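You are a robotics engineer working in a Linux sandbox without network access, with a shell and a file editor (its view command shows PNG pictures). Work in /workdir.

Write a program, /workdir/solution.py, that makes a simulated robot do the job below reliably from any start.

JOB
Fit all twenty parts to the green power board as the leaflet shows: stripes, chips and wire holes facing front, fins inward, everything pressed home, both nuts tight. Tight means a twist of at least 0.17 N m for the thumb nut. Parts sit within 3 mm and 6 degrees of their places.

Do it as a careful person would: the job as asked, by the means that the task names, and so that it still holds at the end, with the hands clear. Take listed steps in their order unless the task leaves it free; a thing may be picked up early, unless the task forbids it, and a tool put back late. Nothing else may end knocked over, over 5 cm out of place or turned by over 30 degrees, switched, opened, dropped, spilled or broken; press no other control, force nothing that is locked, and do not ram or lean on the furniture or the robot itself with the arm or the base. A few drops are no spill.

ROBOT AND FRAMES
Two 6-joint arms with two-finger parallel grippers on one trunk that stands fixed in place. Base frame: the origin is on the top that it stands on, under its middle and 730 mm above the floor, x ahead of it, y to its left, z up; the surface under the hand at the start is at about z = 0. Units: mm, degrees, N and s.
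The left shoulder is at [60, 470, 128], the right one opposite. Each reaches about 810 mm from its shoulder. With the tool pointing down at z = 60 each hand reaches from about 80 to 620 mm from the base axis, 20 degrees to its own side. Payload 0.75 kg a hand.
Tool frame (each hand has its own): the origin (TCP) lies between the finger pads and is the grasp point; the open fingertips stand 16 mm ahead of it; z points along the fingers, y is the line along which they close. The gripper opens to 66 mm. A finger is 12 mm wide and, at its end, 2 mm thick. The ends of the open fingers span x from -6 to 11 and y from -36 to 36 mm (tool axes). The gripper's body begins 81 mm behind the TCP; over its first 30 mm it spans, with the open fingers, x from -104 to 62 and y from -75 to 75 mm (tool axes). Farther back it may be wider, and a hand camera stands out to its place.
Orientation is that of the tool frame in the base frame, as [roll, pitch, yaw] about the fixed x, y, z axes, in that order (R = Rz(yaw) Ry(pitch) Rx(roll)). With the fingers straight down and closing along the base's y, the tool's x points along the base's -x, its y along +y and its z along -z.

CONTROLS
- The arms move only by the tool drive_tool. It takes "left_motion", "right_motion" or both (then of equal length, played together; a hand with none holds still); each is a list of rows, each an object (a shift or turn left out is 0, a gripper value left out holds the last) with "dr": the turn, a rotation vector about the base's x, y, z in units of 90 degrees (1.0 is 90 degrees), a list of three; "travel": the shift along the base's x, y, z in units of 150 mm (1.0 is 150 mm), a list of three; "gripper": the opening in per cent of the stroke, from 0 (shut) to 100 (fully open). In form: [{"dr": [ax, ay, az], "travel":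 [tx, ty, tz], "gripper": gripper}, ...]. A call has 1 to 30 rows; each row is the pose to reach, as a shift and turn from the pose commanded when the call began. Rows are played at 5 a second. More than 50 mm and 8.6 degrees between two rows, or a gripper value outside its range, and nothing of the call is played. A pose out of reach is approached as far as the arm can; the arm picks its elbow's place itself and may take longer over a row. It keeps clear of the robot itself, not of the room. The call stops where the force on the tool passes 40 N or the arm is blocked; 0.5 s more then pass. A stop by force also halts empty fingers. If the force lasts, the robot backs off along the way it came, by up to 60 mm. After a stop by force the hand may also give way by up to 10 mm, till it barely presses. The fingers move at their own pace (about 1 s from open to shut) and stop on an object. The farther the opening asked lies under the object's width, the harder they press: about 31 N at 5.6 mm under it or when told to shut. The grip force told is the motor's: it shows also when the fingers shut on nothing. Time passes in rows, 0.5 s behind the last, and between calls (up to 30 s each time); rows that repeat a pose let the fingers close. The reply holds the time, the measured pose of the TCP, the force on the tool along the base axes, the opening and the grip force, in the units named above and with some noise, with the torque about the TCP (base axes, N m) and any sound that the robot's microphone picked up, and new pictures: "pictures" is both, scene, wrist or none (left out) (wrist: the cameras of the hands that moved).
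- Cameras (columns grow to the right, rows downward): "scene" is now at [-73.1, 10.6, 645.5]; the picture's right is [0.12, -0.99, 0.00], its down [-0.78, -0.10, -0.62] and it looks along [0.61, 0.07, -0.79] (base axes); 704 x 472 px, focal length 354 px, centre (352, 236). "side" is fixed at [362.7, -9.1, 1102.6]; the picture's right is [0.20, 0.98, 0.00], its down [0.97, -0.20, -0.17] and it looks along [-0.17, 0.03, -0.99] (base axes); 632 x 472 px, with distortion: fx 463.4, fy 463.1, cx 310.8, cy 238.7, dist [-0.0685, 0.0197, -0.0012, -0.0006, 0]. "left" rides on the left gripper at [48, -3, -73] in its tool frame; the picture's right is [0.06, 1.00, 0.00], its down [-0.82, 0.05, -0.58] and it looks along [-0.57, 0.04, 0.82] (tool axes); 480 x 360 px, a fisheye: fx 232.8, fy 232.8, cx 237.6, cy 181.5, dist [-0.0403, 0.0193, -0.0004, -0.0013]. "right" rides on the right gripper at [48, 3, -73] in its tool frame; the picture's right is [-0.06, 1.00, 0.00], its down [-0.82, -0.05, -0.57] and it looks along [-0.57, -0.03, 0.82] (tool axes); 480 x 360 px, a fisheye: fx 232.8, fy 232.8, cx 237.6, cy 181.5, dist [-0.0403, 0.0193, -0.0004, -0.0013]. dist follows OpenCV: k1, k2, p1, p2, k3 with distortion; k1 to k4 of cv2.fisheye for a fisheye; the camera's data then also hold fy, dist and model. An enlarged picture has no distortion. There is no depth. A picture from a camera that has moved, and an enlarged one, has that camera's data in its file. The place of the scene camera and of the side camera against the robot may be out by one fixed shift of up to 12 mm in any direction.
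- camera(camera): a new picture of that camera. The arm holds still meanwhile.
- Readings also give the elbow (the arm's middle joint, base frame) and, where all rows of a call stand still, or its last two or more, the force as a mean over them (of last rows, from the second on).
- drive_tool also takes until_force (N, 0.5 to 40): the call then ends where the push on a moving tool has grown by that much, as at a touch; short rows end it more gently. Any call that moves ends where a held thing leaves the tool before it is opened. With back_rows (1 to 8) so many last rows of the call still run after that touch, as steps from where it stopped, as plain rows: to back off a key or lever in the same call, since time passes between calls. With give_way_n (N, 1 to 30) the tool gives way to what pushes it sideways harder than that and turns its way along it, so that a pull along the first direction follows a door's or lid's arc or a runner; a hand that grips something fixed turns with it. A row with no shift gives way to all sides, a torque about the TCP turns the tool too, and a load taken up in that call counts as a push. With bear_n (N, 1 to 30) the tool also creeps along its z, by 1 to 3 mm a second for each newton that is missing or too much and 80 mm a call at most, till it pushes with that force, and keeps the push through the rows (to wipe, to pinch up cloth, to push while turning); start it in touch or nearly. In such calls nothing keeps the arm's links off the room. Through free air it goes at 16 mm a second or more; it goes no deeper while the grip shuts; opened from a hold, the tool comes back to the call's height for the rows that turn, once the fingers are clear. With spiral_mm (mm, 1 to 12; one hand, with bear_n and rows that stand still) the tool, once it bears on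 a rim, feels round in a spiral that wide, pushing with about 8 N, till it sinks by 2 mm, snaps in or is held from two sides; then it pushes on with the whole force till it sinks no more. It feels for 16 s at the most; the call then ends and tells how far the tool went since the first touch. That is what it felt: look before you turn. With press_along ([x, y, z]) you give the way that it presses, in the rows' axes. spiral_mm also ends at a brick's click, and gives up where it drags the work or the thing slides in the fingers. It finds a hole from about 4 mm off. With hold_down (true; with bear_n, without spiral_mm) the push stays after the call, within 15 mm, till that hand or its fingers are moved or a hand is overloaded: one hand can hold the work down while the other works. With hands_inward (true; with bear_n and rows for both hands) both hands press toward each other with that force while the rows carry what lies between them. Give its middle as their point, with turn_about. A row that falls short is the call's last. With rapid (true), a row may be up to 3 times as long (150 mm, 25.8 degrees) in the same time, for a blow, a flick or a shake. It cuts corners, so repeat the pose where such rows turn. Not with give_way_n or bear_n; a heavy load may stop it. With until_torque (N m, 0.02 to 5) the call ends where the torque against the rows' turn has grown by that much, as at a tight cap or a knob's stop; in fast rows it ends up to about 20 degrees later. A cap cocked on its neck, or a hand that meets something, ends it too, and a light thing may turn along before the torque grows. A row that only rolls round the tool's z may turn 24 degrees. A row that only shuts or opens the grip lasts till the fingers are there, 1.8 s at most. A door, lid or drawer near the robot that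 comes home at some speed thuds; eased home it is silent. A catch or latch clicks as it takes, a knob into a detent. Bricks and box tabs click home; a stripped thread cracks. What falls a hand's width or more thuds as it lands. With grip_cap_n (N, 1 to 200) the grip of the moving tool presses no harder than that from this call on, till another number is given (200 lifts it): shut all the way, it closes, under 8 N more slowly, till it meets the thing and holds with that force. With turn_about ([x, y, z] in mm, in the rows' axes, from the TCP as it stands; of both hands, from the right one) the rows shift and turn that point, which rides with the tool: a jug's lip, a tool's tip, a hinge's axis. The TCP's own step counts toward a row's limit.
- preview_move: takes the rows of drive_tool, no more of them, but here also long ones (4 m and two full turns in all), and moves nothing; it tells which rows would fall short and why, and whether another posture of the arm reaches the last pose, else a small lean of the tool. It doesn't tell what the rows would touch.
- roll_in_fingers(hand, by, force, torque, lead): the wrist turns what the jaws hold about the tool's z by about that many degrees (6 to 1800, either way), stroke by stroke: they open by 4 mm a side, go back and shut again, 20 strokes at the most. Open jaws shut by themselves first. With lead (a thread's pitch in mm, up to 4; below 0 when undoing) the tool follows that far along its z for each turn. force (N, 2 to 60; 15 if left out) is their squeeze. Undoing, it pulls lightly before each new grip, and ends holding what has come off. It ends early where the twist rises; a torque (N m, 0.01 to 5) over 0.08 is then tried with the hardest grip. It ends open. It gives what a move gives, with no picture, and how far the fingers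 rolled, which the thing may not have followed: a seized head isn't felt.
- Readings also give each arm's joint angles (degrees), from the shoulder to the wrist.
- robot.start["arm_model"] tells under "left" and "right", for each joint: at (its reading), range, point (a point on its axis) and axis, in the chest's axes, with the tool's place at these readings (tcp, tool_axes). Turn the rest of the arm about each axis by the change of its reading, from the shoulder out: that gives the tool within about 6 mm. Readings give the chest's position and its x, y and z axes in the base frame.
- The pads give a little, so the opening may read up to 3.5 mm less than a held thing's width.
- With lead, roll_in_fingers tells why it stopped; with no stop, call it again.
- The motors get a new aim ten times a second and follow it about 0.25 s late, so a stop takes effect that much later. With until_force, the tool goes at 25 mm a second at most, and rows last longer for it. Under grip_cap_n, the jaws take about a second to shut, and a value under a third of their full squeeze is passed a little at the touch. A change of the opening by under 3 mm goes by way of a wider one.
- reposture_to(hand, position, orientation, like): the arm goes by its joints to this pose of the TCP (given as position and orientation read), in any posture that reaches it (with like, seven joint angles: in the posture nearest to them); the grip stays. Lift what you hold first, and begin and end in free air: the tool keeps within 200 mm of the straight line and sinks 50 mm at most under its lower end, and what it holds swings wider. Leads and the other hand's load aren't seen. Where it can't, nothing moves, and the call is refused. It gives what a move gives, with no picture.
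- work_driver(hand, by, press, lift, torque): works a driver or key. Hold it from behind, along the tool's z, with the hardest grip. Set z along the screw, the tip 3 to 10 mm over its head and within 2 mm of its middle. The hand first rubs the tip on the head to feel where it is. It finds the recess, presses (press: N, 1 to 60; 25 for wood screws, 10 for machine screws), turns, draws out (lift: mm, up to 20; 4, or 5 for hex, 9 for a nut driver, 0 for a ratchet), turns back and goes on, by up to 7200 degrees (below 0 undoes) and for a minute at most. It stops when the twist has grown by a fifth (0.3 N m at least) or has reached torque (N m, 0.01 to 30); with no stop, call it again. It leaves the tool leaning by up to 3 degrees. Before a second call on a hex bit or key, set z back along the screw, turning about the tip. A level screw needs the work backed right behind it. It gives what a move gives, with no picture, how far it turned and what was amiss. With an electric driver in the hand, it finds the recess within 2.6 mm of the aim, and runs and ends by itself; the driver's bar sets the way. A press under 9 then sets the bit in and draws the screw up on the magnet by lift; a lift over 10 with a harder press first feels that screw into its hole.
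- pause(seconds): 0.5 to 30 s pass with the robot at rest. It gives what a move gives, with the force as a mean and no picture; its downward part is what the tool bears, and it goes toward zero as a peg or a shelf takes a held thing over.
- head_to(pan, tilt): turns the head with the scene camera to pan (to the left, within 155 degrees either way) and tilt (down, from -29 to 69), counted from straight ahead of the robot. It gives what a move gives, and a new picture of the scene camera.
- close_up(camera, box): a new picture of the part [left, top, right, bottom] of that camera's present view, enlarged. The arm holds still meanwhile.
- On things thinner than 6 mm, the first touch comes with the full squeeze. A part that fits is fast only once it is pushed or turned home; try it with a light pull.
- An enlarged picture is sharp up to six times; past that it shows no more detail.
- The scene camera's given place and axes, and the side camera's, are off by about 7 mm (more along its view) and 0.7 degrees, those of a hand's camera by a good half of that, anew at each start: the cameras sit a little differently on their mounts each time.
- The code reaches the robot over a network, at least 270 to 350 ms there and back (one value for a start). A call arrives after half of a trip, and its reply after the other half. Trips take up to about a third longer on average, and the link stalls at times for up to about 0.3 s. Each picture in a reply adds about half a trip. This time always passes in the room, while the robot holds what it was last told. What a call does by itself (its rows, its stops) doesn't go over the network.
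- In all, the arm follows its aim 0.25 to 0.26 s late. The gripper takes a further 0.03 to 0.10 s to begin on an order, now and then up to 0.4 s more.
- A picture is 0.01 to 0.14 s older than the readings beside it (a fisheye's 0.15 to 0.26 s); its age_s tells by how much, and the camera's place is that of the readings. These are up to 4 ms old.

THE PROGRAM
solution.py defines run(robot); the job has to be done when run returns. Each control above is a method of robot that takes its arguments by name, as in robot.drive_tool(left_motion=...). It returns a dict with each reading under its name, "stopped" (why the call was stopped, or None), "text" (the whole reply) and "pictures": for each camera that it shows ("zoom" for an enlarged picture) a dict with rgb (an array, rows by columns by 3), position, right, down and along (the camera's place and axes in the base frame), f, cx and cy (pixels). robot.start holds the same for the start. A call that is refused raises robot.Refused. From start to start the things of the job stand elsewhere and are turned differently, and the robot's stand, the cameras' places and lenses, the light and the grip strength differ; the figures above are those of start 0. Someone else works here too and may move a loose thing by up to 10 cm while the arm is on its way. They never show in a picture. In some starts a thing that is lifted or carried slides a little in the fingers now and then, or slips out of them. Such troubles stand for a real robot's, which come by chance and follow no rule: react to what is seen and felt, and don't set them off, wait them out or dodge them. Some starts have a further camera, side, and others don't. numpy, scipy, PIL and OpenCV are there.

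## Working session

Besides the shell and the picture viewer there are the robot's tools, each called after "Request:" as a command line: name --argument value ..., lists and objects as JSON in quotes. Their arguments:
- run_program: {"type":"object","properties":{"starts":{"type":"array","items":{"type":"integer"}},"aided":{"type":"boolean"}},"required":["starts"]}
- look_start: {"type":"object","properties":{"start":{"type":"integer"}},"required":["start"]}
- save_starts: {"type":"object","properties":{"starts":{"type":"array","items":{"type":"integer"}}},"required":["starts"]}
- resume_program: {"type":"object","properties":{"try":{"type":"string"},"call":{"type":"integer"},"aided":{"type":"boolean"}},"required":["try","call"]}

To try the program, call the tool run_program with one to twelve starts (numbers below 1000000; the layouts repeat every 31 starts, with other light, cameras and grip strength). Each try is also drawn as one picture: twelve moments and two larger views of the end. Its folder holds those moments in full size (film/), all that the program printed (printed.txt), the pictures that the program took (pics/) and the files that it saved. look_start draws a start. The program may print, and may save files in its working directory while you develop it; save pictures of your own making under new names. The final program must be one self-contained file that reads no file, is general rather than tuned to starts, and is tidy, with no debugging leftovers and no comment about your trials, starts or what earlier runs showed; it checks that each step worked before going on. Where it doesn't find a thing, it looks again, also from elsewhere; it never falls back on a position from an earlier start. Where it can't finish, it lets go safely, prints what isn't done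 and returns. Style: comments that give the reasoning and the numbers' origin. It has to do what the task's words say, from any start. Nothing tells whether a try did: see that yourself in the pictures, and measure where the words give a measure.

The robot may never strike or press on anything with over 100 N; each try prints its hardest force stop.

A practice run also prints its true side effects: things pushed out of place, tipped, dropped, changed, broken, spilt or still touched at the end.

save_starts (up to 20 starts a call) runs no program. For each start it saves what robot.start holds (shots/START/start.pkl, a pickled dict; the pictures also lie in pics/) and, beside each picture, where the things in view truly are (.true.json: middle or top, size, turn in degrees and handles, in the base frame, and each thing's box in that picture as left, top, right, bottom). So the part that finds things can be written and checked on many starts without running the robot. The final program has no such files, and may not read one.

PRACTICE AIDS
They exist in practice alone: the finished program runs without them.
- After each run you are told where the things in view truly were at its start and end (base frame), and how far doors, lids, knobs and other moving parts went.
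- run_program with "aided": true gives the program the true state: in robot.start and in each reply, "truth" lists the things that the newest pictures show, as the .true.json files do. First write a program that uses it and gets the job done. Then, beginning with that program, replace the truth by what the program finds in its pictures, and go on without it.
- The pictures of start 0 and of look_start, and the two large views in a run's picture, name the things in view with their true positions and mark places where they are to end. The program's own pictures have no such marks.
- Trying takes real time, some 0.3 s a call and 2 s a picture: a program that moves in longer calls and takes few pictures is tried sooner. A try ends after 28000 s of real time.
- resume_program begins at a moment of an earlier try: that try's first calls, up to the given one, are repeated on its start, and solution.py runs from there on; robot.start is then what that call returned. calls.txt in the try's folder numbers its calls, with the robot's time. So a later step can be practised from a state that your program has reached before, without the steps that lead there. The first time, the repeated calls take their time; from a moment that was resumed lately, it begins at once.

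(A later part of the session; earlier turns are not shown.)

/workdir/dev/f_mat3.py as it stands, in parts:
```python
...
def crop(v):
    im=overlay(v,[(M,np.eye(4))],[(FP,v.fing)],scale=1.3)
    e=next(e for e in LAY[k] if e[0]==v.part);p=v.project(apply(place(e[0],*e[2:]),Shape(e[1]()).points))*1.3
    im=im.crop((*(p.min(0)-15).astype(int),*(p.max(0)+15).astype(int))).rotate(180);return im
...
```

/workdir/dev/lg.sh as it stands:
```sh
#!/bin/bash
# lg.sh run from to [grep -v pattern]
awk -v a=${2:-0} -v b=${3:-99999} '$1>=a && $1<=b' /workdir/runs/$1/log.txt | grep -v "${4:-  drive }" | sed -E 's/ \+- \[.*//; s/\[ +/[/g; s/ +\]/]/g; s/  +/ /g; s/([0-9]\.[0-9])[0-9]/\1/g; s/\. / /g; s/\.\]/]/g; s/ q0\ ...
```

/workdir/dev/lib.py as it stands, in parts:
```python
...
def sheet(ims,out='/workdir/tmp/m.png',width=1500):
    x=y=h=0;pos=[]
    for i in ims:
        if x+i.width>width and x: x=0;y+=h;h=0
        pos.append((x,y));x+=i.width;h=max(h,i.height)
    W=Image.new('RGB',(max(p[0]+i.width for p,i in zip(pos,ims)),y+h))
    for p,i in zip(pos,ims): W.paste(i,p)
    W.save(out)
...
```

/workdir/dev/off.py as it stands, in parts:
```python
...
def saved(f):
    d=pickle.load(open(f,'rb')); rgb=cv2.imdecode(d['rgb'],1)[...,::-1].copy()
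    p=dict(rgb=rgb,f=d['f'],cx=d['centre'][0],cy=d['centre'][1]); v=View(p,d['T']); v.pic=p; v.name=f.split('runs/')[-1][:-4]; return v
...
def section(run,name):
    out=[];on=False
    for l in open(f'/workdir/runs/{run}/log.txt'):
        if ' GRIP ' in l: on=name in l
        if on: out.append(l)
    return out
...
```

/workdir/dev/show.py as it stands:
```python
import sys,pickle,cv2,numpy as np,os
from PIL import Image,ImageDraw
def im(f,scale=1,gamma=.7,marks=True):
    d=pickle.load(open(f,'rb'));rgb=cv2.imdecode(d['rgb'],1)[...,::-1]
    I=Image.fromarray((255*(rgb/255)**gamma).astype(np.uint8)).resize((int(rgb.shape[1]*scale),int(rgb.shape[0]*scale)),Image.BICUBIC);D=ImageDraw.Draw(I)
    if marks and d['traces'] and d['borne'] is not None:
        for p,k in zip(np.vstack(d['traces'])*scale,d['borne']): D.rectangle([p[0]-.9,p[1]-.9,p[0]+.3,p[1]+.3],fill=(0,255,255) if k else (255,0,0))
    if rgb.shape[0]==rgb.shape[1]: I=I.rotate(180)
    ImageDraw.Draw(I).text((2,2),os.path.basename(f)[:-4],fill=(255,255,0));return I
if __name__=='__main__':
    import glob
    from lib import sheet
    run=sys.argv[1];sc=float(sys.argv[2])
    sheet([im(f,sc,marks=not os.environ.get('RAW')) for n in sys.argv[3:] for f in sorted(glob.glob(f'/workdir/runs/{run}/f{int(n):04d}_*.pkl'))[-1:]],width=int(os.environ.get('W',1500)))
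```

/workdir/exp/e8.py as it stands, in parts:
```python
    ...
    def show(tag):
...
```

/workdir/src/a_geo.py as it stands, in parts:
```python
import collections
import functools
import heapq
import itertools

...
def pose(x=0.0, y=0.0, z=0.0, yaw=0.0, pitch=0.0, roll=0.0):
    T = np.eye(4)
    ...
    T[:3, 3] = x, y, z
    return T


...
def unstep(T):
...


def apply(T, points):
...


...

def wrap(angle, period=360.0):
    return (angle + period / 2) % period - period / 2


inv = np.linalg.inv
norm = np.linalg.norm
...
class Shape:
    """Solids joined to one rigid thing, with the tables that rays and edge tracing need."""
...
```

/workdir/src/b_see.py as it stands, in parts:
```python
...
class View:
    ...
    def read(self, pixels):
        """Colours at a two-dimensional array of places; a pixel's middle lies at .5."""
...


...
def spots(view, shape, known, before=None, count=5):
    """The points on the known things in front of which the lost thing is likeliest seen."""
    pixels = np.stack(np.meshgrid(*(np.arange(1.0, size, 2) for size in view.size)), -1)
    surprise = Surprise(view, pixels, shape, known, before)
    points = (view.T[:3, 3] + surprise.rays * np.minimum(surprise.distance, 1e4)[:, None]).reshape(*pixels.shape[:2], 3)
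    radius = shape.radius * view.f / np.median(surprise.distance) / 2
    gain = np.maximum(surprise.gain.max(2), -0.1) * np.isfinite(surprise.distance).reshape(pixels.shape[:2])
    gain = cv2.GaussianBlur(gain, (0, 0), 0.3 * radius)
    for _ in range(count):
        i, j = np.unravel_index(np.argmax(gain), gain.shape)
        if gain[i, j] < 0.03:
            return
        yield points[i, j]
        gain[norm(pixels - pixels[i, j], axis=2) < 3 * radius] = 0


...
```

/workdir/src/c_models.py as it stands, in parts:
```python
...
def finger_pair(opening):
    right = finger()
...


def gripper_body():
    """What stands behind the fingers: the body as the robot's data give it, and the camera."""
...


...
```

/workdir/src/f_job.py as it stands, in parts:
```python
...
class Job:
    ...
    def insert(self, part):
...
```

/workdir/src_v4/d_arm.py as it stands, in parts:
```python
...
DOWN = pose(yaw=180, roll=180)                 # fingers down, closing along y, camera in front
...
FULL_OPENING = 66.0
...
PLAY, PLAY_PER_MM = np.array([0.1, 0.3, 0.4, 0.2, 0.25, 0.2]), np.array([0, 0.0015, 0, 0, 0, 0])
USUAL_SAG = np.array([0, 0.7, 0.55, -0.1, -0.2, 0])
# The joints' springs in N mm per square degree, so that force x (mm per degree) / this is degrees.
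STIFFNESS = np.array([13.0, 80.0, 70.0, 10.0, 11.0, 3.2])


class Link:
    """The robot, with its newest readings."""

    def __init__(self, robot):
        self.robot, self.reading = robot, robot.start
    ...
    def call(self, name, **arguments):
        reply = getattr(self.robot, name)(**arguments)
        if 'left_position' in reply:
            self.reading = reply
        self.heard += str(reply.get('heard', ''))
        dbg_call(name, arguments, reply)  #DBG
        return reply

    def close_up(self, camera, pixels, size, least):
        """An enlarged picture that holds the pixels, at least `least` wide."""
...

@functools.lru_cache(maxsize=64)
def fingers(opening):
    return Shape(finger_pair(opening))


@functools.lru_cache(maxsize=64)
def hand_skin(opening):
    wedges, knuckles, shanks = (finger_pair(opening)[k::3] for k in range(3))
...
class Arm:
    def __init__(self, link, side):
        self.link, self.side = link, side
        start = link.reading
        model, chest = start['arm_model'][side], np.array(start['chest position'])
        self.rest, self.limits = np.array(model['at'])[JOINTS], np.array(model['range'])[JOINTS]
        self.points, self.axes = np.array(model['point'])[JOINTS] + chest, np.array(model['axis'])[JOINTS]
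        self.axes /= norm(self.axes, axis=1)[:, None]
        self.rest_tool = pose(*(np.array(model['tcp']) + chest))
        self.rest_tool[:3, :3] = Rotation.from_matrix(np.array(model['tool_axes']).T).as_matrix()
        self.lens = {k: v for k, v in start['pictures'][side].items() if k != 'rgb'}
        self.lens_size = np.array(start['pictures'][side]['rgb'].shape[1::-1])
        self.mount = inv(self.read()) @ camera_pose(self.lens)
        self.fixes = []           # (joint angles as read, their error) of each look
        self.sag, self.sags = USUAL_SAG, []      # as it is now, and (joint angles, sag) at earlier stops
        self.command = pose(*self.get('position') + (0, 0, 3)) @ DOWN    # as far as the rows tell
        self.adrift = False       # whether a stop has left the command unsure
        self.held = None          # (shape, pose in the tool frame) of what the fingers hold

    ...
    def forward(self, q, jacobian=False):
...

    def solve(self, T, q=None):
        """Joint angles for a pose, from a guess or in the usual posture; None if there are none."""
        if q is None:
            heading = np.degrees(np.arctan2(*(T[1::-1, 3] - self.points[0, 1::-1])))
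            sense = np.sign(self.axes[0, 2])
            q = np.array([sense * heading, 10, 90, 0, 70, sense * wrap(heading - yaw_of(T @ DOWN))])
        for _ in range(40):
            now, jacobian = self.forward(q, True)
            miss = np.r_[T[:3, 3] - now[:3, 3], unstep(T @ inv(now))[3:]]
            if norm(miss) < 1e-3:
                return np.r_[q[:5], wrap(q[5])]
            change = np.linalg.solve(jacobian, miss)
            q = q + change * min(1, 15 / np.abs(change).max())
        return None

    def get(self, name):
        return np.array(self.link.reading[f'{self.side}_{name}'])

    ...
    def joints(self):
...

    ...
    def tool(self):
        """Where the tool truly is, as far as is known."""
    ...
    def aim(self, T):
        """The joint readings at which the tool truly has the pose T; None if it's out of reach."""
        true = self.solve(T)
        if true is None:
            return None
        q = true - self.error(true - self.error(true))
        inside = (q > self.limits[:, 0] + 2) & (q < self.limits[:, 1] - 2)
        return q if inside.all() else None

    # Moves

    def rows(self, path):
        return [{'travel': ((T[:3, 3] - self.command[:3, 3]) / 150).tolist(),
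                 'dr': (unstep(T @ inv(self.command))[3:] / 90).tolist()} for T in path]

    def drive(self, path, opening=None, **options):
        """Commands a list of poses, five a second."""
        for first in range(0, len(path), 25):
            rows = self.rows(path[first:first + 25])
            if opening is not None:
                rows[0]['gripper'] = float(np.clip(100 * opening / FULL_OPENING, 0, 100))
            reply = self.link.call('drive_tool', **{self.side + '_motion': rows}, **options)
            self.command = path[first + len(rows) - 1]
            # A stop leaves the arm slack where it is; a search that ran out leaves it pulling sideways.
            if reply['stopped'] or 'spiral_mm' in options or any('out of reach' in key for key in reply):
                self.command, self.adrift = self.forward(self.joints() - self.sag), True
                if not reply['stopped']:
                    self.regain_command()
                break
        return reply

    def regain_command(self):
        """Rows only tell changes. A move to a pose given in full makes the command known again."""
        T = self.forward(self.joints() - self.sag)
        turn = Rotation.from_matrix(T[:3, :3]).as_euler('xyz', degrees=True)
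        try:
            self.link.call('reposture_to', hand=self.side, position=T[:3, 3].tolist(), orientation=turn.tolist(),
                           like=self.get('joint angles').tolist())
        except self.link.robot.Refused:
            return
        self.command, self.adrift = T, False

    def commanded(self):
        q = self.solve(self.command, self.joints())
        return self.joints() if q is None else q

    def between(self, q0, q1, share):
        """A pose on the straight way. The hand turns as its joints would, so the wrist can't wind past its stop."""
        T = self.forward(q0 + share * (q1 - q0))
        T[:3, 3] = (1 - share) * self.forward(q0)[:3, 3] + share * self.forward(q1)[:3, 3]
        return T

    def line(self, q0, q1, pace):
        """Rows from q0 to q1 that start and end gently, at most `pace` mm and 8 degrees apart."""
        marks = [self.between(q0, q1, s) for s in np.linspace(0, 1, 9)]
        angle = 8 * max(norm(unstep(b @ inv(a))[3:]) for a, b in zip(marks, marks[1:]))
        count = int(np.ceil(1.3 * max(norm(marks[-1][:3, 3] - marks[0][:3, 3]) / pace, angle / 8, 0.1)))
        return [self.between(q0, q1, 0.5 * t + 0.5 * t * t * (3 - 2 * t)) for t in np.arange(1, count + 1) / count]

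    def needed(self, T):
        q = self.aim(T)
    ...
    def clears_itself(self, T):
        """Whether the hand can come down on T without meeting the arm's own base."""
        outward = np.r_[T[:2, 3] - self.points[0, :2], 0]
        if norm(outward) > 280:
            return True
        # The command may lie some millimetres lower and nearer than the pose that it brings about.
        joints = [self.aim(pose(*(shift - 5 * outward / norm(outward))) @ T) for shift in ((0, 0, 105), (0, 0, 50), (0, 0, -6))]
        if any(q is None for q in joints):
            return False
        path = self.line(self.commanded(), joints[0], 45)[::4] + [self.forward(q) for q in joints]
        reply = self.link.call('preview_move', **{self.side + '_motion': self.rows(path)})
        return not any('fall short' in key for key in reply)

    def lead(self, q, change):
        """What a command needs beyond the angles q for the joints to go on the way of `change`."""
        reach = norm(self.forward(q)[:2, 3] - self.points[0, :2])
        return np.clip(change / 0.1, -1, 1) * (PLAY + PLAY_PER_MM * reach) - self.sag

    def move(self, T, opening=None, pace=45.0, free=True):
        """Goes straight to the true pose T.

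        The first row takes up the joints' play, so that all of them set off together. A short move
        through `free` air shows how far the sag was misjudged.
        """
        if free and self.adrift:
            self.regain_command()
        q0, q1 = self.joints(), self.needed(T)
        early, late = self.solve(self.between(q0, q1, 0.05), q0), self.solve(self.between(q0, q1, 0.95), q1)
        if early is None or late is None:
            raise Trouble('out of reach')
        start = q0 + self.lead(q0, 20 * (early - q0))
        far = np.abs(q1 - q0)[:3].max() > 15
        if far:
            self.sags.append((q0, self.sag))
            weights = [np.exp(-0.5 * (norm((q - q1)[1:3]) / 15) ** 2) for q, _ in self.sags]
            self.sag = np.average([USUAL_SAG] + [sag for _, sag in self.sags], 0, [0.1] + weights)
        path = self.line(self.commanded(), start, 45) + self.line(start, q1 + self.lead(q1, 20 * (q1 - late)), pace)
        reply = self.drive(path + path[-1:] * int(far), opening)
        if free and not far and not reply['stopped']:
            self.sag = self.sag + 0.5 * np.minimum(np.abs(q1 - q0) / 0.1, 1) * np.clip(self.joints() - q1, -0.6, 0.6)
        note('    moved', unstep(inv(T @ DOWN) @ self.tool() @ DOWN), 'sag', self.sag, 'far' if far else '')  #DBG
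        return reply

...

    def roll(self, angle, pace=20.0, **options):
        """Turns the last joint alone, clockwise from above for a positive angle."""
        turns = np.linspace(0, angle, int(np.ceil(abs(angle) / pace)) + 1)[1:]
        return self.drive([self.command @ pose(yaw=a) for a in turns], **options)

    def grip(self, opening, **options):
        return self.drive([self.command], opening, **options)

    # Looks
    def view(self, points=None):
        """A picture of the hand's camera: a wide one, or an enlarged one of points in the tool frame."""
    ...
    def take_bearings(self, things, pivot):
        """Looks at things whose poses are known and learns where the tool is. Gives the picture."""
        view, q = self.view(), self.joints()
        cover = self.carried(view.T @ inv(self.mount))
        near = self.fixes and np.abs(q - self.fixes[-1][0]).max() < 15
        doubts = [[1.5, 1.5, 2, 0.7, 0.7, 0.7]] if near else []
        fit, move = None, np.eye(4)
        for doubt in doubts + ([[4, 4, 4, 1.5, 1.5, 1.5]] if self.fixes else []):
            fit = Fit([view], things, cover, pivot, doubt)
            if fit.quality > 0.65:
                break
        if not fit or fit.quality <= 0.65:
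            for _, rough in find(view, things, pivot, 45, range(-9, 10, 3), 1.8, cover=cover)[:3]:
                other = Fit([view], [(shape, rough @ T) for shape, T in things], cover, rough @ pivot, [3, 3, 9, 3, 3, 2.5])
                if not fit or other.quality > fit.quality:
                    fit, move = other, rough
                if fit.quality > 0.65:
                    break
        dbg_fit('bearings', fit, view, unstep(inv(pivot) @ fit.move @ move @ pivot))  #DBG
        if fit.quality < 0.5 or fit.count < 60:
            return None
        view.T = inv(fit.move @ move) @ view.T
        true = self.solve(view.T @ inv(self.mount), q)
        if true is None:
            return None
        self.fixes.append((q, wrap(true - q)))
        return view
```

```bash
cd /workdir; W=170 dev/lg.sh 028_start35 528 554 xxxx | grep -v "moved\|fit bear" | head -60; echo; grep -n "twist\|nut at" runs/028_start38/log.txt | cut -c1-80 | head -50 | awk '{printf "%s | ", $0} END {print ""}' | sed -E 's/[0-9]+:[0-9]+ [0-9]+s +//g; s/(\.[0-9]{2})[0-9]+/\1/g'
```

```text
528 764s drive l 2 [364.9, 47.8, 97.7] F [2.1, -1.7, 3.6] o 34.0 0.0 
529 765s drive l 2 [362.4, 51.0, 92.4] F [4.2, -6.6, 1.4] o 34.0 0.1 
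530 766s drive l 2 [363.2, 50.2, 96.1] F [-6.0, 8.2, -2.4] o 34.0 0.0 
531 768s drive l 1 [363.1, 50.1, 96.2] F [-2.2, 5.8, 2.2] o 4.1 32.4 
532 769s drive l 3 [363.1, 50.0, 96.2] F [-3.0, 3.2, -6.2] o 4.1 33.0 
533 771s drive l 3 [363.0, 50.3, 96.5] F [-2.8, 4.0, -3.6] o 34.0 0.0 
534 772s drive l 1 [363.1, 50.1, 97.6] F [-3.9, 4.5, -3.8] o 34.0 0.1 
535 772s fit part q.0 74 [0.0 0.0 0.4 -0.0 0.0 0] 
535 772s nut at 3.4 False
536 773s drive l 2 [363.4, 49.1, 97.3] F [2.9, -5.7, 3.0] o 34.0 0.1 
537 775s drive l 1 [363.0, 48.5, 98.0] F [2.3, -3.9, 1.5] o 0.0 24.3 
538 776s drive l 2 [362.9, 48.4, 98.0] F [-2.7, 4.4, -2.5] o 0.0 23.9 
539 778s drive l 3 [363.0, 48.1, 98.5] F [-2.2, 4.1, -2.0] o 34.0 0.2 
540 779s drive l 1 [363.0, 48.0, 98.4] F [0.1, -1.4, -0.6] o 34.0 0.1 
541 779s fit part q.0 74 [0.0 0.0 0.1 -0.0 0 0] 
541 779s nut at 3.6 False
542 781s drive l 2 [364.0, 48.7, 97.6] F [0.2, 0.3, 2.0] o 34.0 0.0 
543 782s drive l 1 [363.2, 48.6, 97.2] F [-3.5, 4.5, 7.2] o 3.7 32.7 
544 784s drive l 3 [363.5, 48.4, 97.6] F [3.8, -6.7, 5.6] o 0.0 25.4 stopped in row 3 (left hand): the held thing left the tool; the commanded pose is now the measured on
545 786s drive l 3 [363.0, 48.9, 98.3] F [-3.1, 4.7, -2.0] o 34.0 0.1 
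546 787s drive l 1 [363.1, 48.8, 98.4] F [-3.0, 4.8, -2.0] o 34.0 0.1 
547 787s fit part q.0 72 [-0 -0.0 -0.1 -0.0 -0.0 -0] 
547 787s nut at 3.4 False
548 789s repos l 0 {'hand': 'left', 'position': [364.9813880808393, 44.14430712604644, 113.2527347945007], 'orientation': [-174.4547359027002, 0.549006550520174, -87.2171
549 790s drive l 2 [363.3, 46.3, 96.5] F [3.6, -5.1, -0.1] o 34.0 0.1 
550 791s drive l 2 [364.3, 46.3, 96.5] F [-1.2, 0.4, -0.6] o 34.0 0.1 
551 793s drive l 2 [364.2, 46.5, 97.9] F [-4.3, 7.2, -1.4] o 34.0 0.0 
552 794s drive l 2 [363.1, 49.0, 95.3] F [1.2, -1.2, -0.1] o 34.0 0.2 
553 795s drive l 1 [362.8, 49.9, 95.3] F [-1.0, 0.6, -0.2] o 4.1 33.0 
554 797s drive l 2 [362.8, 49.9, 95.3] F [-4.0, 5.7, -4.4] o 4.1 33.3 
554 797s TROUBLE right thumb nut would not screw down

nut at 4.68 False | nut at 4.08 False | nut at 3.30 False | nut at 2.99 False | nut at 2.14 False | nut at 1.56 False | nut at 1.04 False | twist 0.26 -80.53 21.8 | twist 0.33 -88.52 21.8 | twist 0.25 -96.50 21.8 | twist 0.14 -105.23 21.8 | twist 0.01 -113.76 20.8 | twist 0.4 -127.45 20.2 | twist 0.4 -135.37 20.2 | nut at -0.01 True | nut at 3.08 False | nut at 3.01 False | nut at 2.00 False | nut at 1.52 False | nut at 0.67 False | nut at 0.01 False | nut at -0.82 False | twist 0.26 -80.71 20.2 | twist 0.25 -88.82 20.5 | twist 0.09 -97.66 19.5 | twist 0.08 -129.61 0.0 | nut at -0.93 False | twist 0.13 -132.13 29.8 | twist 0.26 -139.48 30.4 | twist 0.25 -147.44 29.8 | nut at -0.07 False | nut at -0.20 False | twist 0.09 98.47 17.3 | twist 0.36 -48.34 14.7 | nut at -0.22 False | twist 0.32 143.07 21.8 | twist 0.23 134.37 21.8 | twist 0.1 125.86 21.4 | twist 0.06 117.99 20.5 | twist 0.26 105.68 20.2 | twist 0.4 98.62 20.8 | twist 0.37 90.29 21.1 | nut at 0.19 True | 
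```

```bash
cd /workdir; n=$(grep "GRIP right thumb" runs/028_start37/log.txt | cut -d' ' -f1); W=150 dev/lg.sh 028_start37 $((n+15)) $((n+90)) xxxx | grep -v "moved\|fit bear\|fit part" | head -90
```

```text
438 658s drive l 3 [364.0, 49.5, 114.9] F [-0.4, 1.2, 2.3] o 22.0 23.2 
440 658s hold [-0.1 0.0 0.5 -0.4 0.5 -0.5]
441 660s drive l 2 [365.3, 48.3, 108.4] F [9.1, -11.6, 0.8] o 22.0 23.0 
442 661s drive l 2 [363.6, 49.6, 108.4] F [4.4, -6.4, -1.6] o 22.0 23.5 
443 663s drive l 2 [364.0, 49.5, 109.0] F [2.6, -3.1, -3.0] o 22.0 22.8 
444 664s drive l 4 [364.5, 49.2, 102.5] F [6.6, -7.2, 2.7] o 22.0 22.8 
444 664s sink [0.5 -0.2 7.1 -0.0 -0.1 -0.0] [6.6 -7.2 2.7]
445 666s drive l 3 [364.3, 49.6, 99.4] F [4.7, -5.3, 10.3] o 22.0 23.7 
445 666s sink [0.4 0.1 4.0 0.0 -0.2 -0.0] [4.7 -5.3 10.3]
446 667s drive l 4 [364.3, 49.7, 99.4] F [3.2, -5.0, 13.9] o 22.0 22.9 
446 667s pressed 6 [0.4 0.2 4.0 -0.0 -0.2 -0.0] [3.4 -4.6 13.6] 
447 669s drive l 5 [364.2, 49.7, 99.5] F [2.5, -4.5, 1.1] o 22.0 23.4 
448 669s SITS right thumb nut q.9 [0.3 -0.2 0.1 -0.2 0.0 0.0]
449 672s drive l 8 {'until_torque': 0.1} [361.9, 52.0, 99.0] F [0.8, -1.2, 2.8] o 21.2 22.2 
450 674s drive l 3 [362.3, 51.7, 99.2] F [0.4, -0.7, -1.0] o 34.5 0.1 
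451 678s drive l 15 [362.1, 52.1, 98.9] F [-2.1, 2.9, -2.8] o 34.5 0.1 
452 678s nut at 4.2 False
453 680s drive l 2 [360.0, 53.0, 101.8] F [7.7, -11.6, 1.7] o 34.5 0.0 
454 681s drive l 2 [360.6, 52.6, 101.3] F [-0.2, 1.2, 1.2] o 34.5 0.1 
455 682s drive l 2 [361.0, 53.7, 101.0] F [-6.0, 7.9, -1.3] o 34.5 0.0 
456 684s drive l 2 [362.5, 52.4, 100.0] F [-1.6, 4.2, 0.4] o 34.5 0.0 
457 685s drive l 1 [361.8, 52.2, 98.7] F [-5.8, 6.6, 2.7] o 21.8 22.4 
458 687s drive l 3 [361.8, 52.2, 98.7] F [-2.3, 2.9, -3.2] o 21.8 22.5 
459 690s drive l 15 {'until_torque': 0.1} [361.8, 52.3, 98.1] F [5.5, -7.7, 2.3] o 21.8 23.4 
460 692s drive l 3 [361.7, 52.2, 97.2] F [5.1, -7.7, 2.3] o 33.9 0.0 
461 696s drive l 15 [361.4, 53.2, 97.4] F [-3.5, 5.2, -3.4] o 33.9 0.1 
462 696s nut at 3.8 False
463 698s drive l 2 [361.1, 53.3, 97.9] F [-5.6, 7.9, -2.6] o 33.9 0.0 
464 699s drive l 1 [361.7, 53.9, 97.8] F [-6.5, 8.5, 0.1] o 21.4 22.6 
465 700s drive l 2 [361.7, 53.9, 97.8] F [3.7, -6.2, 5.4] o 21.4 22.9 
466 704s drive l 15 {'until_torque': 0.1} [360.6, 53.0, 97.5] F [-1.0, -0.3, 0.7] o 20.4 22.8 
467 706s drive l 3 [361.4, 53.2, 97.3] F [3.1, -6.1, 2.1] o 34.5 0.1 
468 710s drive l 15 [361.1, 53.1, 97.3] F [2.0, -3.4, 0.1] o 34.5 0.0 
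469 710s nut at 3.1 False
470 712s drive l 2 [362.2, 54.0, 99.1] F [-6.6, 9.7, -2.2] o 34.5 0.1 
471 713s drive l 1 [361.8, 53.8, 99.3] F [-5.3, 6.3, -0.4] o 21.8 23.4 
472 714s drive l 2 [361.8, 53.8, 99.2] F [3.5, -6.2, 2.1] o 21.8 23.1 
473 718s drive l 16 {'until_torque': 0.1} [361.6, 52.4, 99.0] F [-0.3, -1.4, -1.6] o 21.1 22.7 
474 720s drive l 3 [361.9, 52.6, 99.0] F [0.4, -1.4, 1.2] o 33.9 0.1 
475 724s drive l 15 [361.9, 52.1, 98.8] F [4.6, -7.2, 1.7] o 33.9 0.0 
476 724s nut at 2.5 False
477 725s drive l 2 [360.2, 55.3, 94.9] F [0.4, -1.4, 1.2] o 33.9 0.1 
478 727s drive l 2 [361.6, 53.9, 95.7] F [-8.2, 10.8, -1.4] o 33.9 0.2 
479 728s drive l 1 [361.7, 53.7, 95.7] F [-3.9, 4.2, 2.3] o 22.0 22.5 
480 729s drive l 3 [361.6, 53.7, 95.7] F [-3.4, 6.1, -5.7] o 22.0 23.3 
481 733s drive l 15 {'until_torque': 0.1} [360.4, 52.9, 95.3] F [1.7, -4.0, 1.9] o 22.0 23.0 
482 735s drive l 3 [360.6, 53.2, 95.2] F [4.1, -6.9, 1.5] o 34.1 0.0 
483 739s drive l 15 [360.8, 52.5, 95.1] F [0.8, -1.5, 0.4] o 34.1 0.1 
484 739s nut at 2.0 False
485 741s drive l 2 [361.0, 53.7, 94.1] F [4.2, -5.3, -1.4] o 34.1 0.0 
486 742s drive l 2 [360.7, 53.7, 96.9] F [1.1, -2.4, -2.3] o 34.1 0.3 
487 743s drive l 1 [361.6, 53.7, 98.3] F [-2.2, 4.5, -4.0] o 21.1 23.2 
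488 745s drive l 3 [361.6, 53.8, 98.5] F [-4.6, 7.6, -3.1] o 20.5 21.9 
489 749s drive l 15 {'until_torque': 0.1} [360.7, 52.9, 98.1] F [-0.5, -0.3, -0.4] o 20.4 23.3 
490 750s drive l 3 [361.0, 53.1, 98.3] F [-2.4, 1.8, -1.7] o 34.5 0.3 
491 754s drive l 15 [361.1, 52.0, 99.4] F [4.5, -5.8, 1.5] o 34.5 0.0 
492 754s nut at 1.4 False
493 756s drive l 2 [361.3, 52.3, 96.9] F [0.6, -1.3, 2.5] o 34.5 0.0 
494 758s drive l 1 [361.8, 53.2, 96.0] F [0.0, -0.5, 5.4] o 21.8 22.8 
495 759s drive l 3 [361.8, 53.2, 96.0] F [1.2, -1.7, 1.0] o 21.8 23.0 
496 763s drive l 15 {'until_torque': 0.1} [361.1, 52.6, 96.0] F [-2.1, 2.4, -3.7] o 21.8 22.9 
497 765s drive l 3 [361.2, 52.6, 96.2] F [-0.9, 0.3, -0.5] o 33.8 0.1 
498 768s drive l 15 [362.3, 52.5, 96.0] F [3.9, -5.2, 1.7] o 33.8 0.1 
499 768s nut at 0.5 False
500 770s drive l 2 [363.0, 54.4, 96.1] F [1.5, -2.6, 0.5] o 33.8 0.1 
501 772s drive l 2 [361.9, 54.0, 95.0] F [-3.6, 6.4, 0.1] o 33.8 0.0 
502 773s drive l 1 [361.6, 53.7, 95.0] F [-2.0, 3.3, 3.9] o 21.7 22.9 
503 774s drive l 3 [361.6, 53.6, 95.0] F [-4.2, 7.1, -4.3] o 21.7 23.4 
504 778s drive l 15 {'until_torque': 0.1} [359.7, 51.0, 95.2] F [3.7, -5.4, 4.7] o 20.5 22.9 stopped in row 13 (left hand): the torque grew by the amo
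505 780s drive l 3 [359.6, 51.1, 95.2] F [-1.2, 1.2, 1.1] o 20.5 22.8 
505 780s twist 0.2 -102.9851982210751 20.5
506 781s drive l 3 [359.5, 51.4, 95.1] F [2.7, -1.9, 3.6] o 20.5 23.4 
506 781s twist 0.2 -110.7900007978375 20.5
507 782s drive l 3 [359.4, 51.7, 95.2] F [-0.5, 0.1, 2.8] o 20.5 22.9 
507 782s twist 0.3 -118.6939183523168 20.5
508 784s drive l 3 [359.4, 52.1, 95.1] F [0.9, -1.1, 6.3] o 20.5 23.1 
508 784s twist 0.3 -126.6386741928515 20.5
509 785s drive l 3 [359.6, 52.5, 95.0] F [1.9, -2.0, 5.9] o 20.7 23.1 
509 785s twist 0.4 -134.5649526230912 20.7
510 787s drive l 3 [359.8, 52.6, 95.1] F [-1.5, 2.6, -0.5] o 33.7 0.0 
511 787s nut at -0.6 True
512 789s drive l 4 [359.1, 53.2, 111.1] F [-0.8, 2.2, -4.6] o 33.7 0.1 
513 789s RESULT right thumb nut q.9 [0.4 -0.1 -0.1 0.8 0.5 -0.0]
```

```bash
cd /workdir; python - <<'E'
import re,glob,numpy as np
J=[]
for f in sorted(glob.glob('runs/028_start*/log.txt')):
    v=[]
    for l in open(f):
        if 'fit bearings' in l:
            a=re.findall(r'\[([^\]]*)\]',l)
            x=np.array(a[1].split(),float); v.append((np.linalg.norm(x[:3]).round(1),np.linalg.norm(x[3:]).round(1),int(l.split()[0])))
    print(f[9:16],sorted(v,reverse=True)[:7].__repr__().replace('np.float64','').replace('(','').replace(')',''))
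E
ls runs/028_start31 | grep -v "^f0\|^s0" | head; cd dev; python - <<'E'
from off import *
import glob
fs=[]
for name in ('relay','fan','rear heat sink','terminal','blue card','clamp bar'):
    sec=section('028_start37',name); n=[int(l.split()[0]) for l in sec if 'fit part' in l]
    fs.append(n[2])
print(fs)
import os; os.system('RAW=1 python show.py 028_start37 0.95 '+' '.join(map(str,fs)))
E
```

```text
start31 [14.7, 1.1, 95, 12.3, 0.6, 42, 12.2, 3.8, 24, 11.6, 0.9, 26, 9.8, 0.6, 32, 9.2, 5.1, 93, 8.9, 0.1, 631]
start32 [34.9, 8.3, 90, 17.6, 3.9, 24, 17.4, 0.5, 26, 10.7, 0.7, 677, 9.4, 1.0, 92, 7.5, 4.7, 748, 6.8, 0.1, 604]
start33 [16.7, 4.1, 104, 12.1, 0.7, 26, 7.9, 3.6, 24, 7.5, 0.6, 106, 5.4, 0.2, 71, 4.9, 0.2, 275, 4.7, 0.4, 203]
start34 [16.0, 5.1, 87, 14.5, 6.2, 24, 8.4, 0.6, 26, 7.7, 1.8, 89, 7.1, 0.3, 578, 6.4, 0.4, 303, 5.9, 1.4, 103]
start35 [14.9, 9.2, 95, 9.0, 3.2, 24, 7.5, 0.7, 26, 7.3, 0.1, 193, 6.1, 0.4, 765, 4.9, 0.2, 63, 4.8, 1.6, 97]
start36 [10.4, 0.5, 26, 8.9, 0.3, 87, 7.9, 1.1, 24, 5.4, 0.3, 651, 4.4, 2.5, 85, 4.4, 0.3, 593, 4.3, 2.1, 678]
start37 [8.5, 2.8, 24, 6.9, 1.9, 101, 5.0, 0.9, 26, 3.2, 1.5, 673, 3.0, 0.3, 779, 2.9, 1.1, 103, 2.9, 0.6, 553]
start38 [12.2, 2.9, 90, 8.3, 4.4, 24, 5.0, 0.3, 26, 4.3, 1.1, 92, 4.1, 0.6, 744, 3.8, 2.2, 754, 3.7, 1.2, 108]
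start39 [15.9, 1.6, 24, 10.7, 2.8, 93, 10.5, 0.7, 26, 8.2, 1.0, 95, 5.9, 0.4, 719, 4.3, 0.4, 30, 4.0, 0.2, 690]
start40 [24.5, 7.2, 24, 10.9, 1.3, 26, 8.3, 0.5, 99, 5.7, 0.8, 706, 4.2, 0.1, 161, 4.1, 0.1, 647, 4.0, 0.4, 203]
start41 [35.8, 1.1, 26, 27.0, 6.7, 99, 22.4, 3.6, 24, 14.6, 0.7, 34, 12.6, 0.5, 46, 11.3, 1.0, 79, 11.2, 0.4, 173]
start42 [14.2, 0.8, 99, 11.2, 0.2, 101, 9.7, 2.2, 24, 9.2, 0.6, 26, 5.6, 0.2, 278, 5.4, 0.2, 69, 5.2, 0.2, 310]
arm.txt
calls.txt
film
film.png
log.txt
pics
printed.txt
solution.py
[45, 311, 344, 182, 821, 409]
```

View /workdir/tmp/m.png

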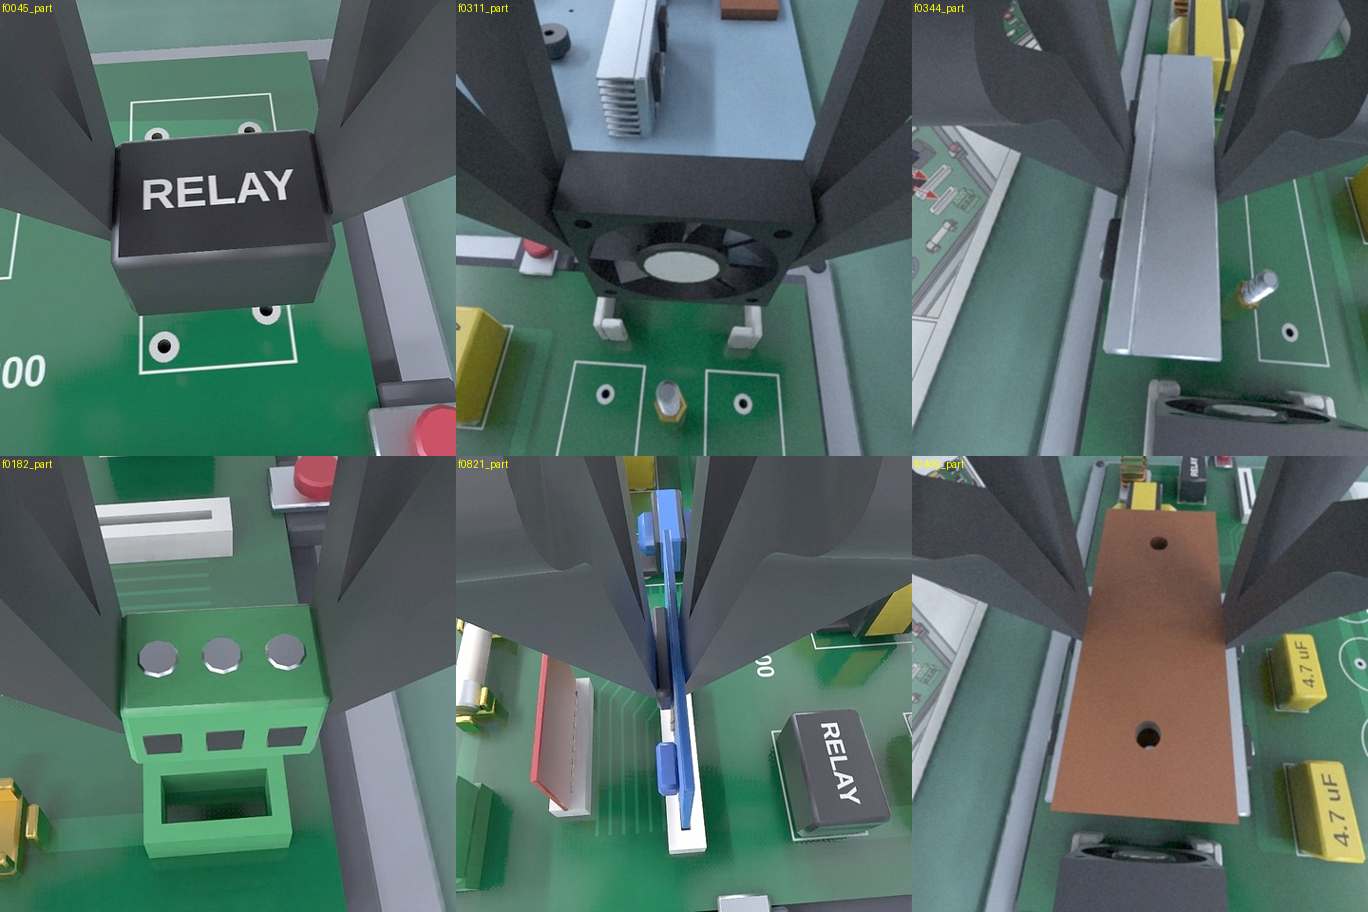

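```bash
cd /workdir; python - <<'E'
import re
p='src/d_arm.py'; s=open(p).read()
def rep(a,b,n=1):
    global s
    assert s.count(a)>=1,a
    s=s.replace(a,b,n)
rep('''STIFFNESS = np.array([13.0, 80.0, 70.0, 10.0, 11.0, 3.2])

''','''STIFFNESS = np.array([13.0, 80.0, 70.0, 10.0, 11.0, 3.2])


class Trouble(Exception):
    """A step didn't work."""

''')
rep('''USUAL_SAG = np.array([0, 0.7, 0.55, -0.1, -0.2, 0])
''','''USUAL_SAG, SAG_SPREAD = np.array([0, 0.7, 0.55, -0.1, -0.2, 0]), np.array([0.5, 1, 1, 0.5, 0.5, 0.5])
''')
rep('''        reply = getattr(self.robot, name)(**arguments)
''','''        try:
            reply = getattr(self.robot, name)(**arguments)
        except self.robot.Refused as refusal:
            raise Trouble(f'the robot refused: {refusal}') from refusal
''')
rep('''@functools.lru_cache(maxsize=64)
def hand_skin(''','''@functools.lru_cache(maxsize=64)
def hand(opening):
    return Shape(finger_pair(opening) + gripper_body())


@functools.lru_cache(maxsize=64)
def hand_skin(''')
rep('''        self.axes /= norm(self.axes, axis=1)[:, None]
''','''        self.axes /= norm(self.axes, axis=1)[:, None]
        self.sense = np.sign(self.axes[0, 2])    # the left arm's rolling joints count the other way
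''')
rep('''        self.command = pose(*self.get('position') + (0, 0, 3)) @ DOWN    # as far as the rows tell
        self.adrift = False       # whether a stop has left the command unsure
''','''        self.command = self.read()               # the pose that the rows have come to
        self.adrift = True        # whether that is unsure, as it is after a stop
''')
a=s.index('    def solve(self'); b=s.index('    def get(self')
s=s[:a]+'''    def posture(self, T):
        """Rough joint angles for a pose, if there are any. The last three axes meet in the wrist."""
        wrist = apply(T @ inv(self.rest_tool), self.points[4]) - self.points[1]
        upper, fore, span = norm(self.points[2] - self.points[1]), norm(self.points[4] - self.points[2]), norm(wrist)
        if not 100 < span < upper + fore - 1:
            return None
        heading, slope = np.degrees([np.arctan2(wrist[1], wrist[0]), np.arccos(wrist[2] / span)])
        # The elbow sits 11 degrees ahead of the line that the shoulder's angle is counted to.
        shoulder = slope - np.degrees(np.arccos((upper ** 2 + span ** 2 - fore ** 2) / (2 * upper * span))) - 11
        forearm = slope + np.degrees(np.arccos((fore ** 2 + span ** 2 - upper ** 2) / (2 * fore * span)))
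        z = (inv(pose(yaw=heading, pitch=forearm)) @ T)[:3, :3]
        twist, bend, roll = np.degrees([np.arctan2(z[1, 2], z[0, 2]), np.arctan2(norm(z[:2, 2]), z[2, 2]),
                                        np.arctan2(z[2, 1], -z[2, 0])])
        return np.array([self.sense * heading, shoulder, forearm - shoulder, self.sense * twist, bend, self.sense * roll])

    def solve(self, T, q=None):
        """Joint angles for a pose, from a guess or in the usual posture; None if there are none."""
        q = self.posture(T) if q is None else q
        for _ in range(0 if q is None else 40):
            now, jacobian = self.forward(q, True)
            miss = np.r_[T[:3, 3] - now[:3, 3], unstep(T @ inv(now))[3:]]
            if norm(miss) < 1e-3:
                return np.r_[q[:5], wrap(q[5])]
            change = np.linalg.lstsq(jacobian, miss, rcond=None)[0]
            q = q + change * min(1, 15 / np.abs(change).max())
        return None

'''+s[b:]
rep('''        return q if inside.all() else None

''','''        return q if inside.all() else None

    def outward(self, T):
        """The level direction from the shoulder to a pose, and the distance."""
        way = np.r_[T[:2, 3] - self.points[0, :2], 0]
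        return way / norm(way), norm(way)

    def within_reach(self, T):
        """A pose in free air, drawn towards the shoulder as far as it has to be."""
        drawn = (pose(*-by * self.outward(T)[0]) @ T for by in (0, 10, 20, 35, 60, 100))
        return next((T for T in drawn if (q := self.aim(T)) is not None and q[2] > 24), T)

''')
a=s.index('            # A stop leaves the arm slack'); b=s.index('    def commanded(self')
s=s[:a]+'''            # A stop leaves the arm slack where it is; a search that ran out leaves it pulling sideways.
            if reply['stopped'] or 'spiral_mm' in options or any('out of reach' in key for key in reply):
                self.command, self.adrift = self.forward(self.joints() - self.sag), True
                break
        if self.held and self.get('opening') < 0.3:
            self.held = None
            raise Trouble('it slipped out of the fingers')
        if self.adrift and not reply['stopped']:
            self.regain_command()
        return reply

    def by_joints(self, q):
        """Goes by the joints. Rows only tell changes; this move, to a pose given in full, makes the command known."""
        T = self.forward(q - self.sag)
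        turn = Rotation.from_matrix(T[:3, :3]).as_euler('xyz', degrees=True)
        reply = self.link.call('reposture_to', hand=self.side, position=T[:3, 3].tolist(), orientation=turn.tolist(),
                               like=np.insert(q, 2, 0).tolist())
        self.command, self.adrift = T, False
        if reply['stopped']:
            self.command, self.adrift = self.forward(self.joints() - self.sag), True
        return reply

    def regain_command(self):
        with contextlib.suppress(Trouble):
            self.by_joints(self.joints())

    def swing(self, T):
        """Goes to a true pose through free air, for moves that turn the hand a long way."""
        self.sag = USUAL_SAG
        reply = self.by_joints(self.needed(T))
        if self.held and self.get('opening') < 0.3:
            self.held = None
            raise Trouble('it slipped out of the fingers')
        if reply['stopped']:
            raise Trouble('the hand met something')

'''+s[b:]
rep('''        outward = np.r_[T[:2, 3] - self.points[0, :2], 0]
        if norm(outward) > 280:''','''        outward, reach = self.outward(T)
        if reach > 280:''')
rep("shift - 5 * outward / norm(outward)","shift - 5 * outward")
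rep('''        reach = norm(self.forward(q)[:2, 3] - self.points[0, :2])
''','''        reach = self.outward(self.forward(q))[1]
''')
rep('''        if free and not far and not reply['stopped']:
            self.sag = self.sag + 0.5 * np.minimum(np.abs(q1 - q0) / 0.1, 1) * np.clip(self.joints() - q1, -0.6, 0.6)
''','''        if free and reply['stopped']:
            raise Trouble('the hand met something')
        if free and not far:
            self.sag = self.sag + 0.5 * np.minimum(np.abs(q1 - q0) / 0.1, 1) * np.clip(self.joints() - q1, -0.6, 0.6)
            self.sag = np.clip(self.sag, USUAL_SAG - SAG_SPREAD, USUAL_SAG + SAG_SPREAD)
''')
rep('''        return reply

    def press(self''','''
    def home_in(self, T, point, aside, height=2.0, tries=3):
        """Moves to T until a point in the tool frame is that near its goal. Gives what is still missing."""
        for _ in range(tries):
            self.move(T, pace=12)
            miss = apply(self.tool(), point) - apply(T, point)
            if norm(miss[:2]) < aside and abs(miss[2]) < height:
                break
        return miss

    def press(self''')
rep('''    def roll(self, angle''','''    def rolled(self):
        """How far the last joint stands from its middle, counted like `roll`."""
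        return self.sense * self.joints()[5]

    def roll(self, angle''')
rep('''        return self.drive([self.command], opening, **options)
''','''        return self.drive([self.command], float(min(opening, FULL_OPENING)))
''')
rep("def grip(self, opening, **options):","def grip(self, opening):")
rep('''        true = self.solve(view.T @ inv(self.mount), q)
        if true is None:
            return None
''','''        true = self.solve(view.T @ inv(self.mount), q)
        # Once both supports have been seen, a great jump means that one has been shifted, or mistaken.
        if true is None or (len(self.fixes) > 1 and norm(unstep(inv(pivot) @ fit.move @ move @ pivot)[:3]) > 22):
            return None
''')
open(p,'w').write(s)

p='src/a_geo.py'; s=open(p).read()
rep("import collections\nimport functools\nimport heapq\n","import collections\nimport contextlib\nimport functools\n")
rep('''def wrap(angle''','''def slant(a, b):
    """The angle between two unit vectors."""
    return np.degrees(np.arccos(np.clip(np.dot(a, b), -1, 1)))


def wrap(angle''')
open(p,'w').write(s)

p='src/b_see.py'; s=open(p).read()
rep('''"""The points on the known things in front of which the lost thing is likeliest seen."""''','''"""The points on the known things in front of which the lost thing is likeliest seen, and how plainly."""''')
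rep("        yield points[i, j]\n","        yield gain[i, j], points[i, j]\n")
open(p,'w').write(s)
E
grep -n "held and self.get" src/d_arm.py; cd dev; python - <<'E'
from off import *
fs=[]
import os
sec=section('028_start37','rear heat sink'); n=[int(l.split()[0]) for l in sec if 'fit part' in l]
sec=section('028_start37','blue card'); m=[int(l.split()[0]) for l in sec if 'fit part' in l]
os.system('RAW=1 python show.py 028_start37 1.3 %d %d'%(n[0],m[0]))
E
ls /workdir/runs/028_start31/f03[5-9]*head* /workdir/runs/028_start32/f07[5-9]*head*
```

```text
198:        if self.held and self.get('opening') < 0.3:
224:        if self.held and self.get('opening') < 0.3:
/workdir/runs/028_start31/f0365_head.pkl
/workdir/runs/028_start31/f0366_head.pkl
/workdir/runs/028_start31/f0367_head.pkl
/workdir/runs/028_start32/f0753_head.pkl
/workdir/runs/028_start32/f0754_head.pkl
/workdir/runs/028_start32/f0755_head.pkl
/workdir/runs/028_start32/f0758_head.pkl
/workdir/runs/028_start32/f0759_head.pkl
/workdir/runs/028_start32/f0760_head.pkl
```

```bash
cd /workdir/dev; cp ../tmp/m.png ../tmp/a.png; python - <<'E'
from off import *
a=Image.open('/workdir/tmp/a.png')
v=saved('/workdir/runs/028_start32/f0755_head.pkl'); w=saved('/workdir/runs/028_start31/f0365_head.pkl')
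ims=[a.resize((a.width*3//4,a.height*3//4)),Image.fromarray(w.raw).crop((150,60,600,420))]
sheet(ims,width=1500)
E
```

```text
(no output)
```

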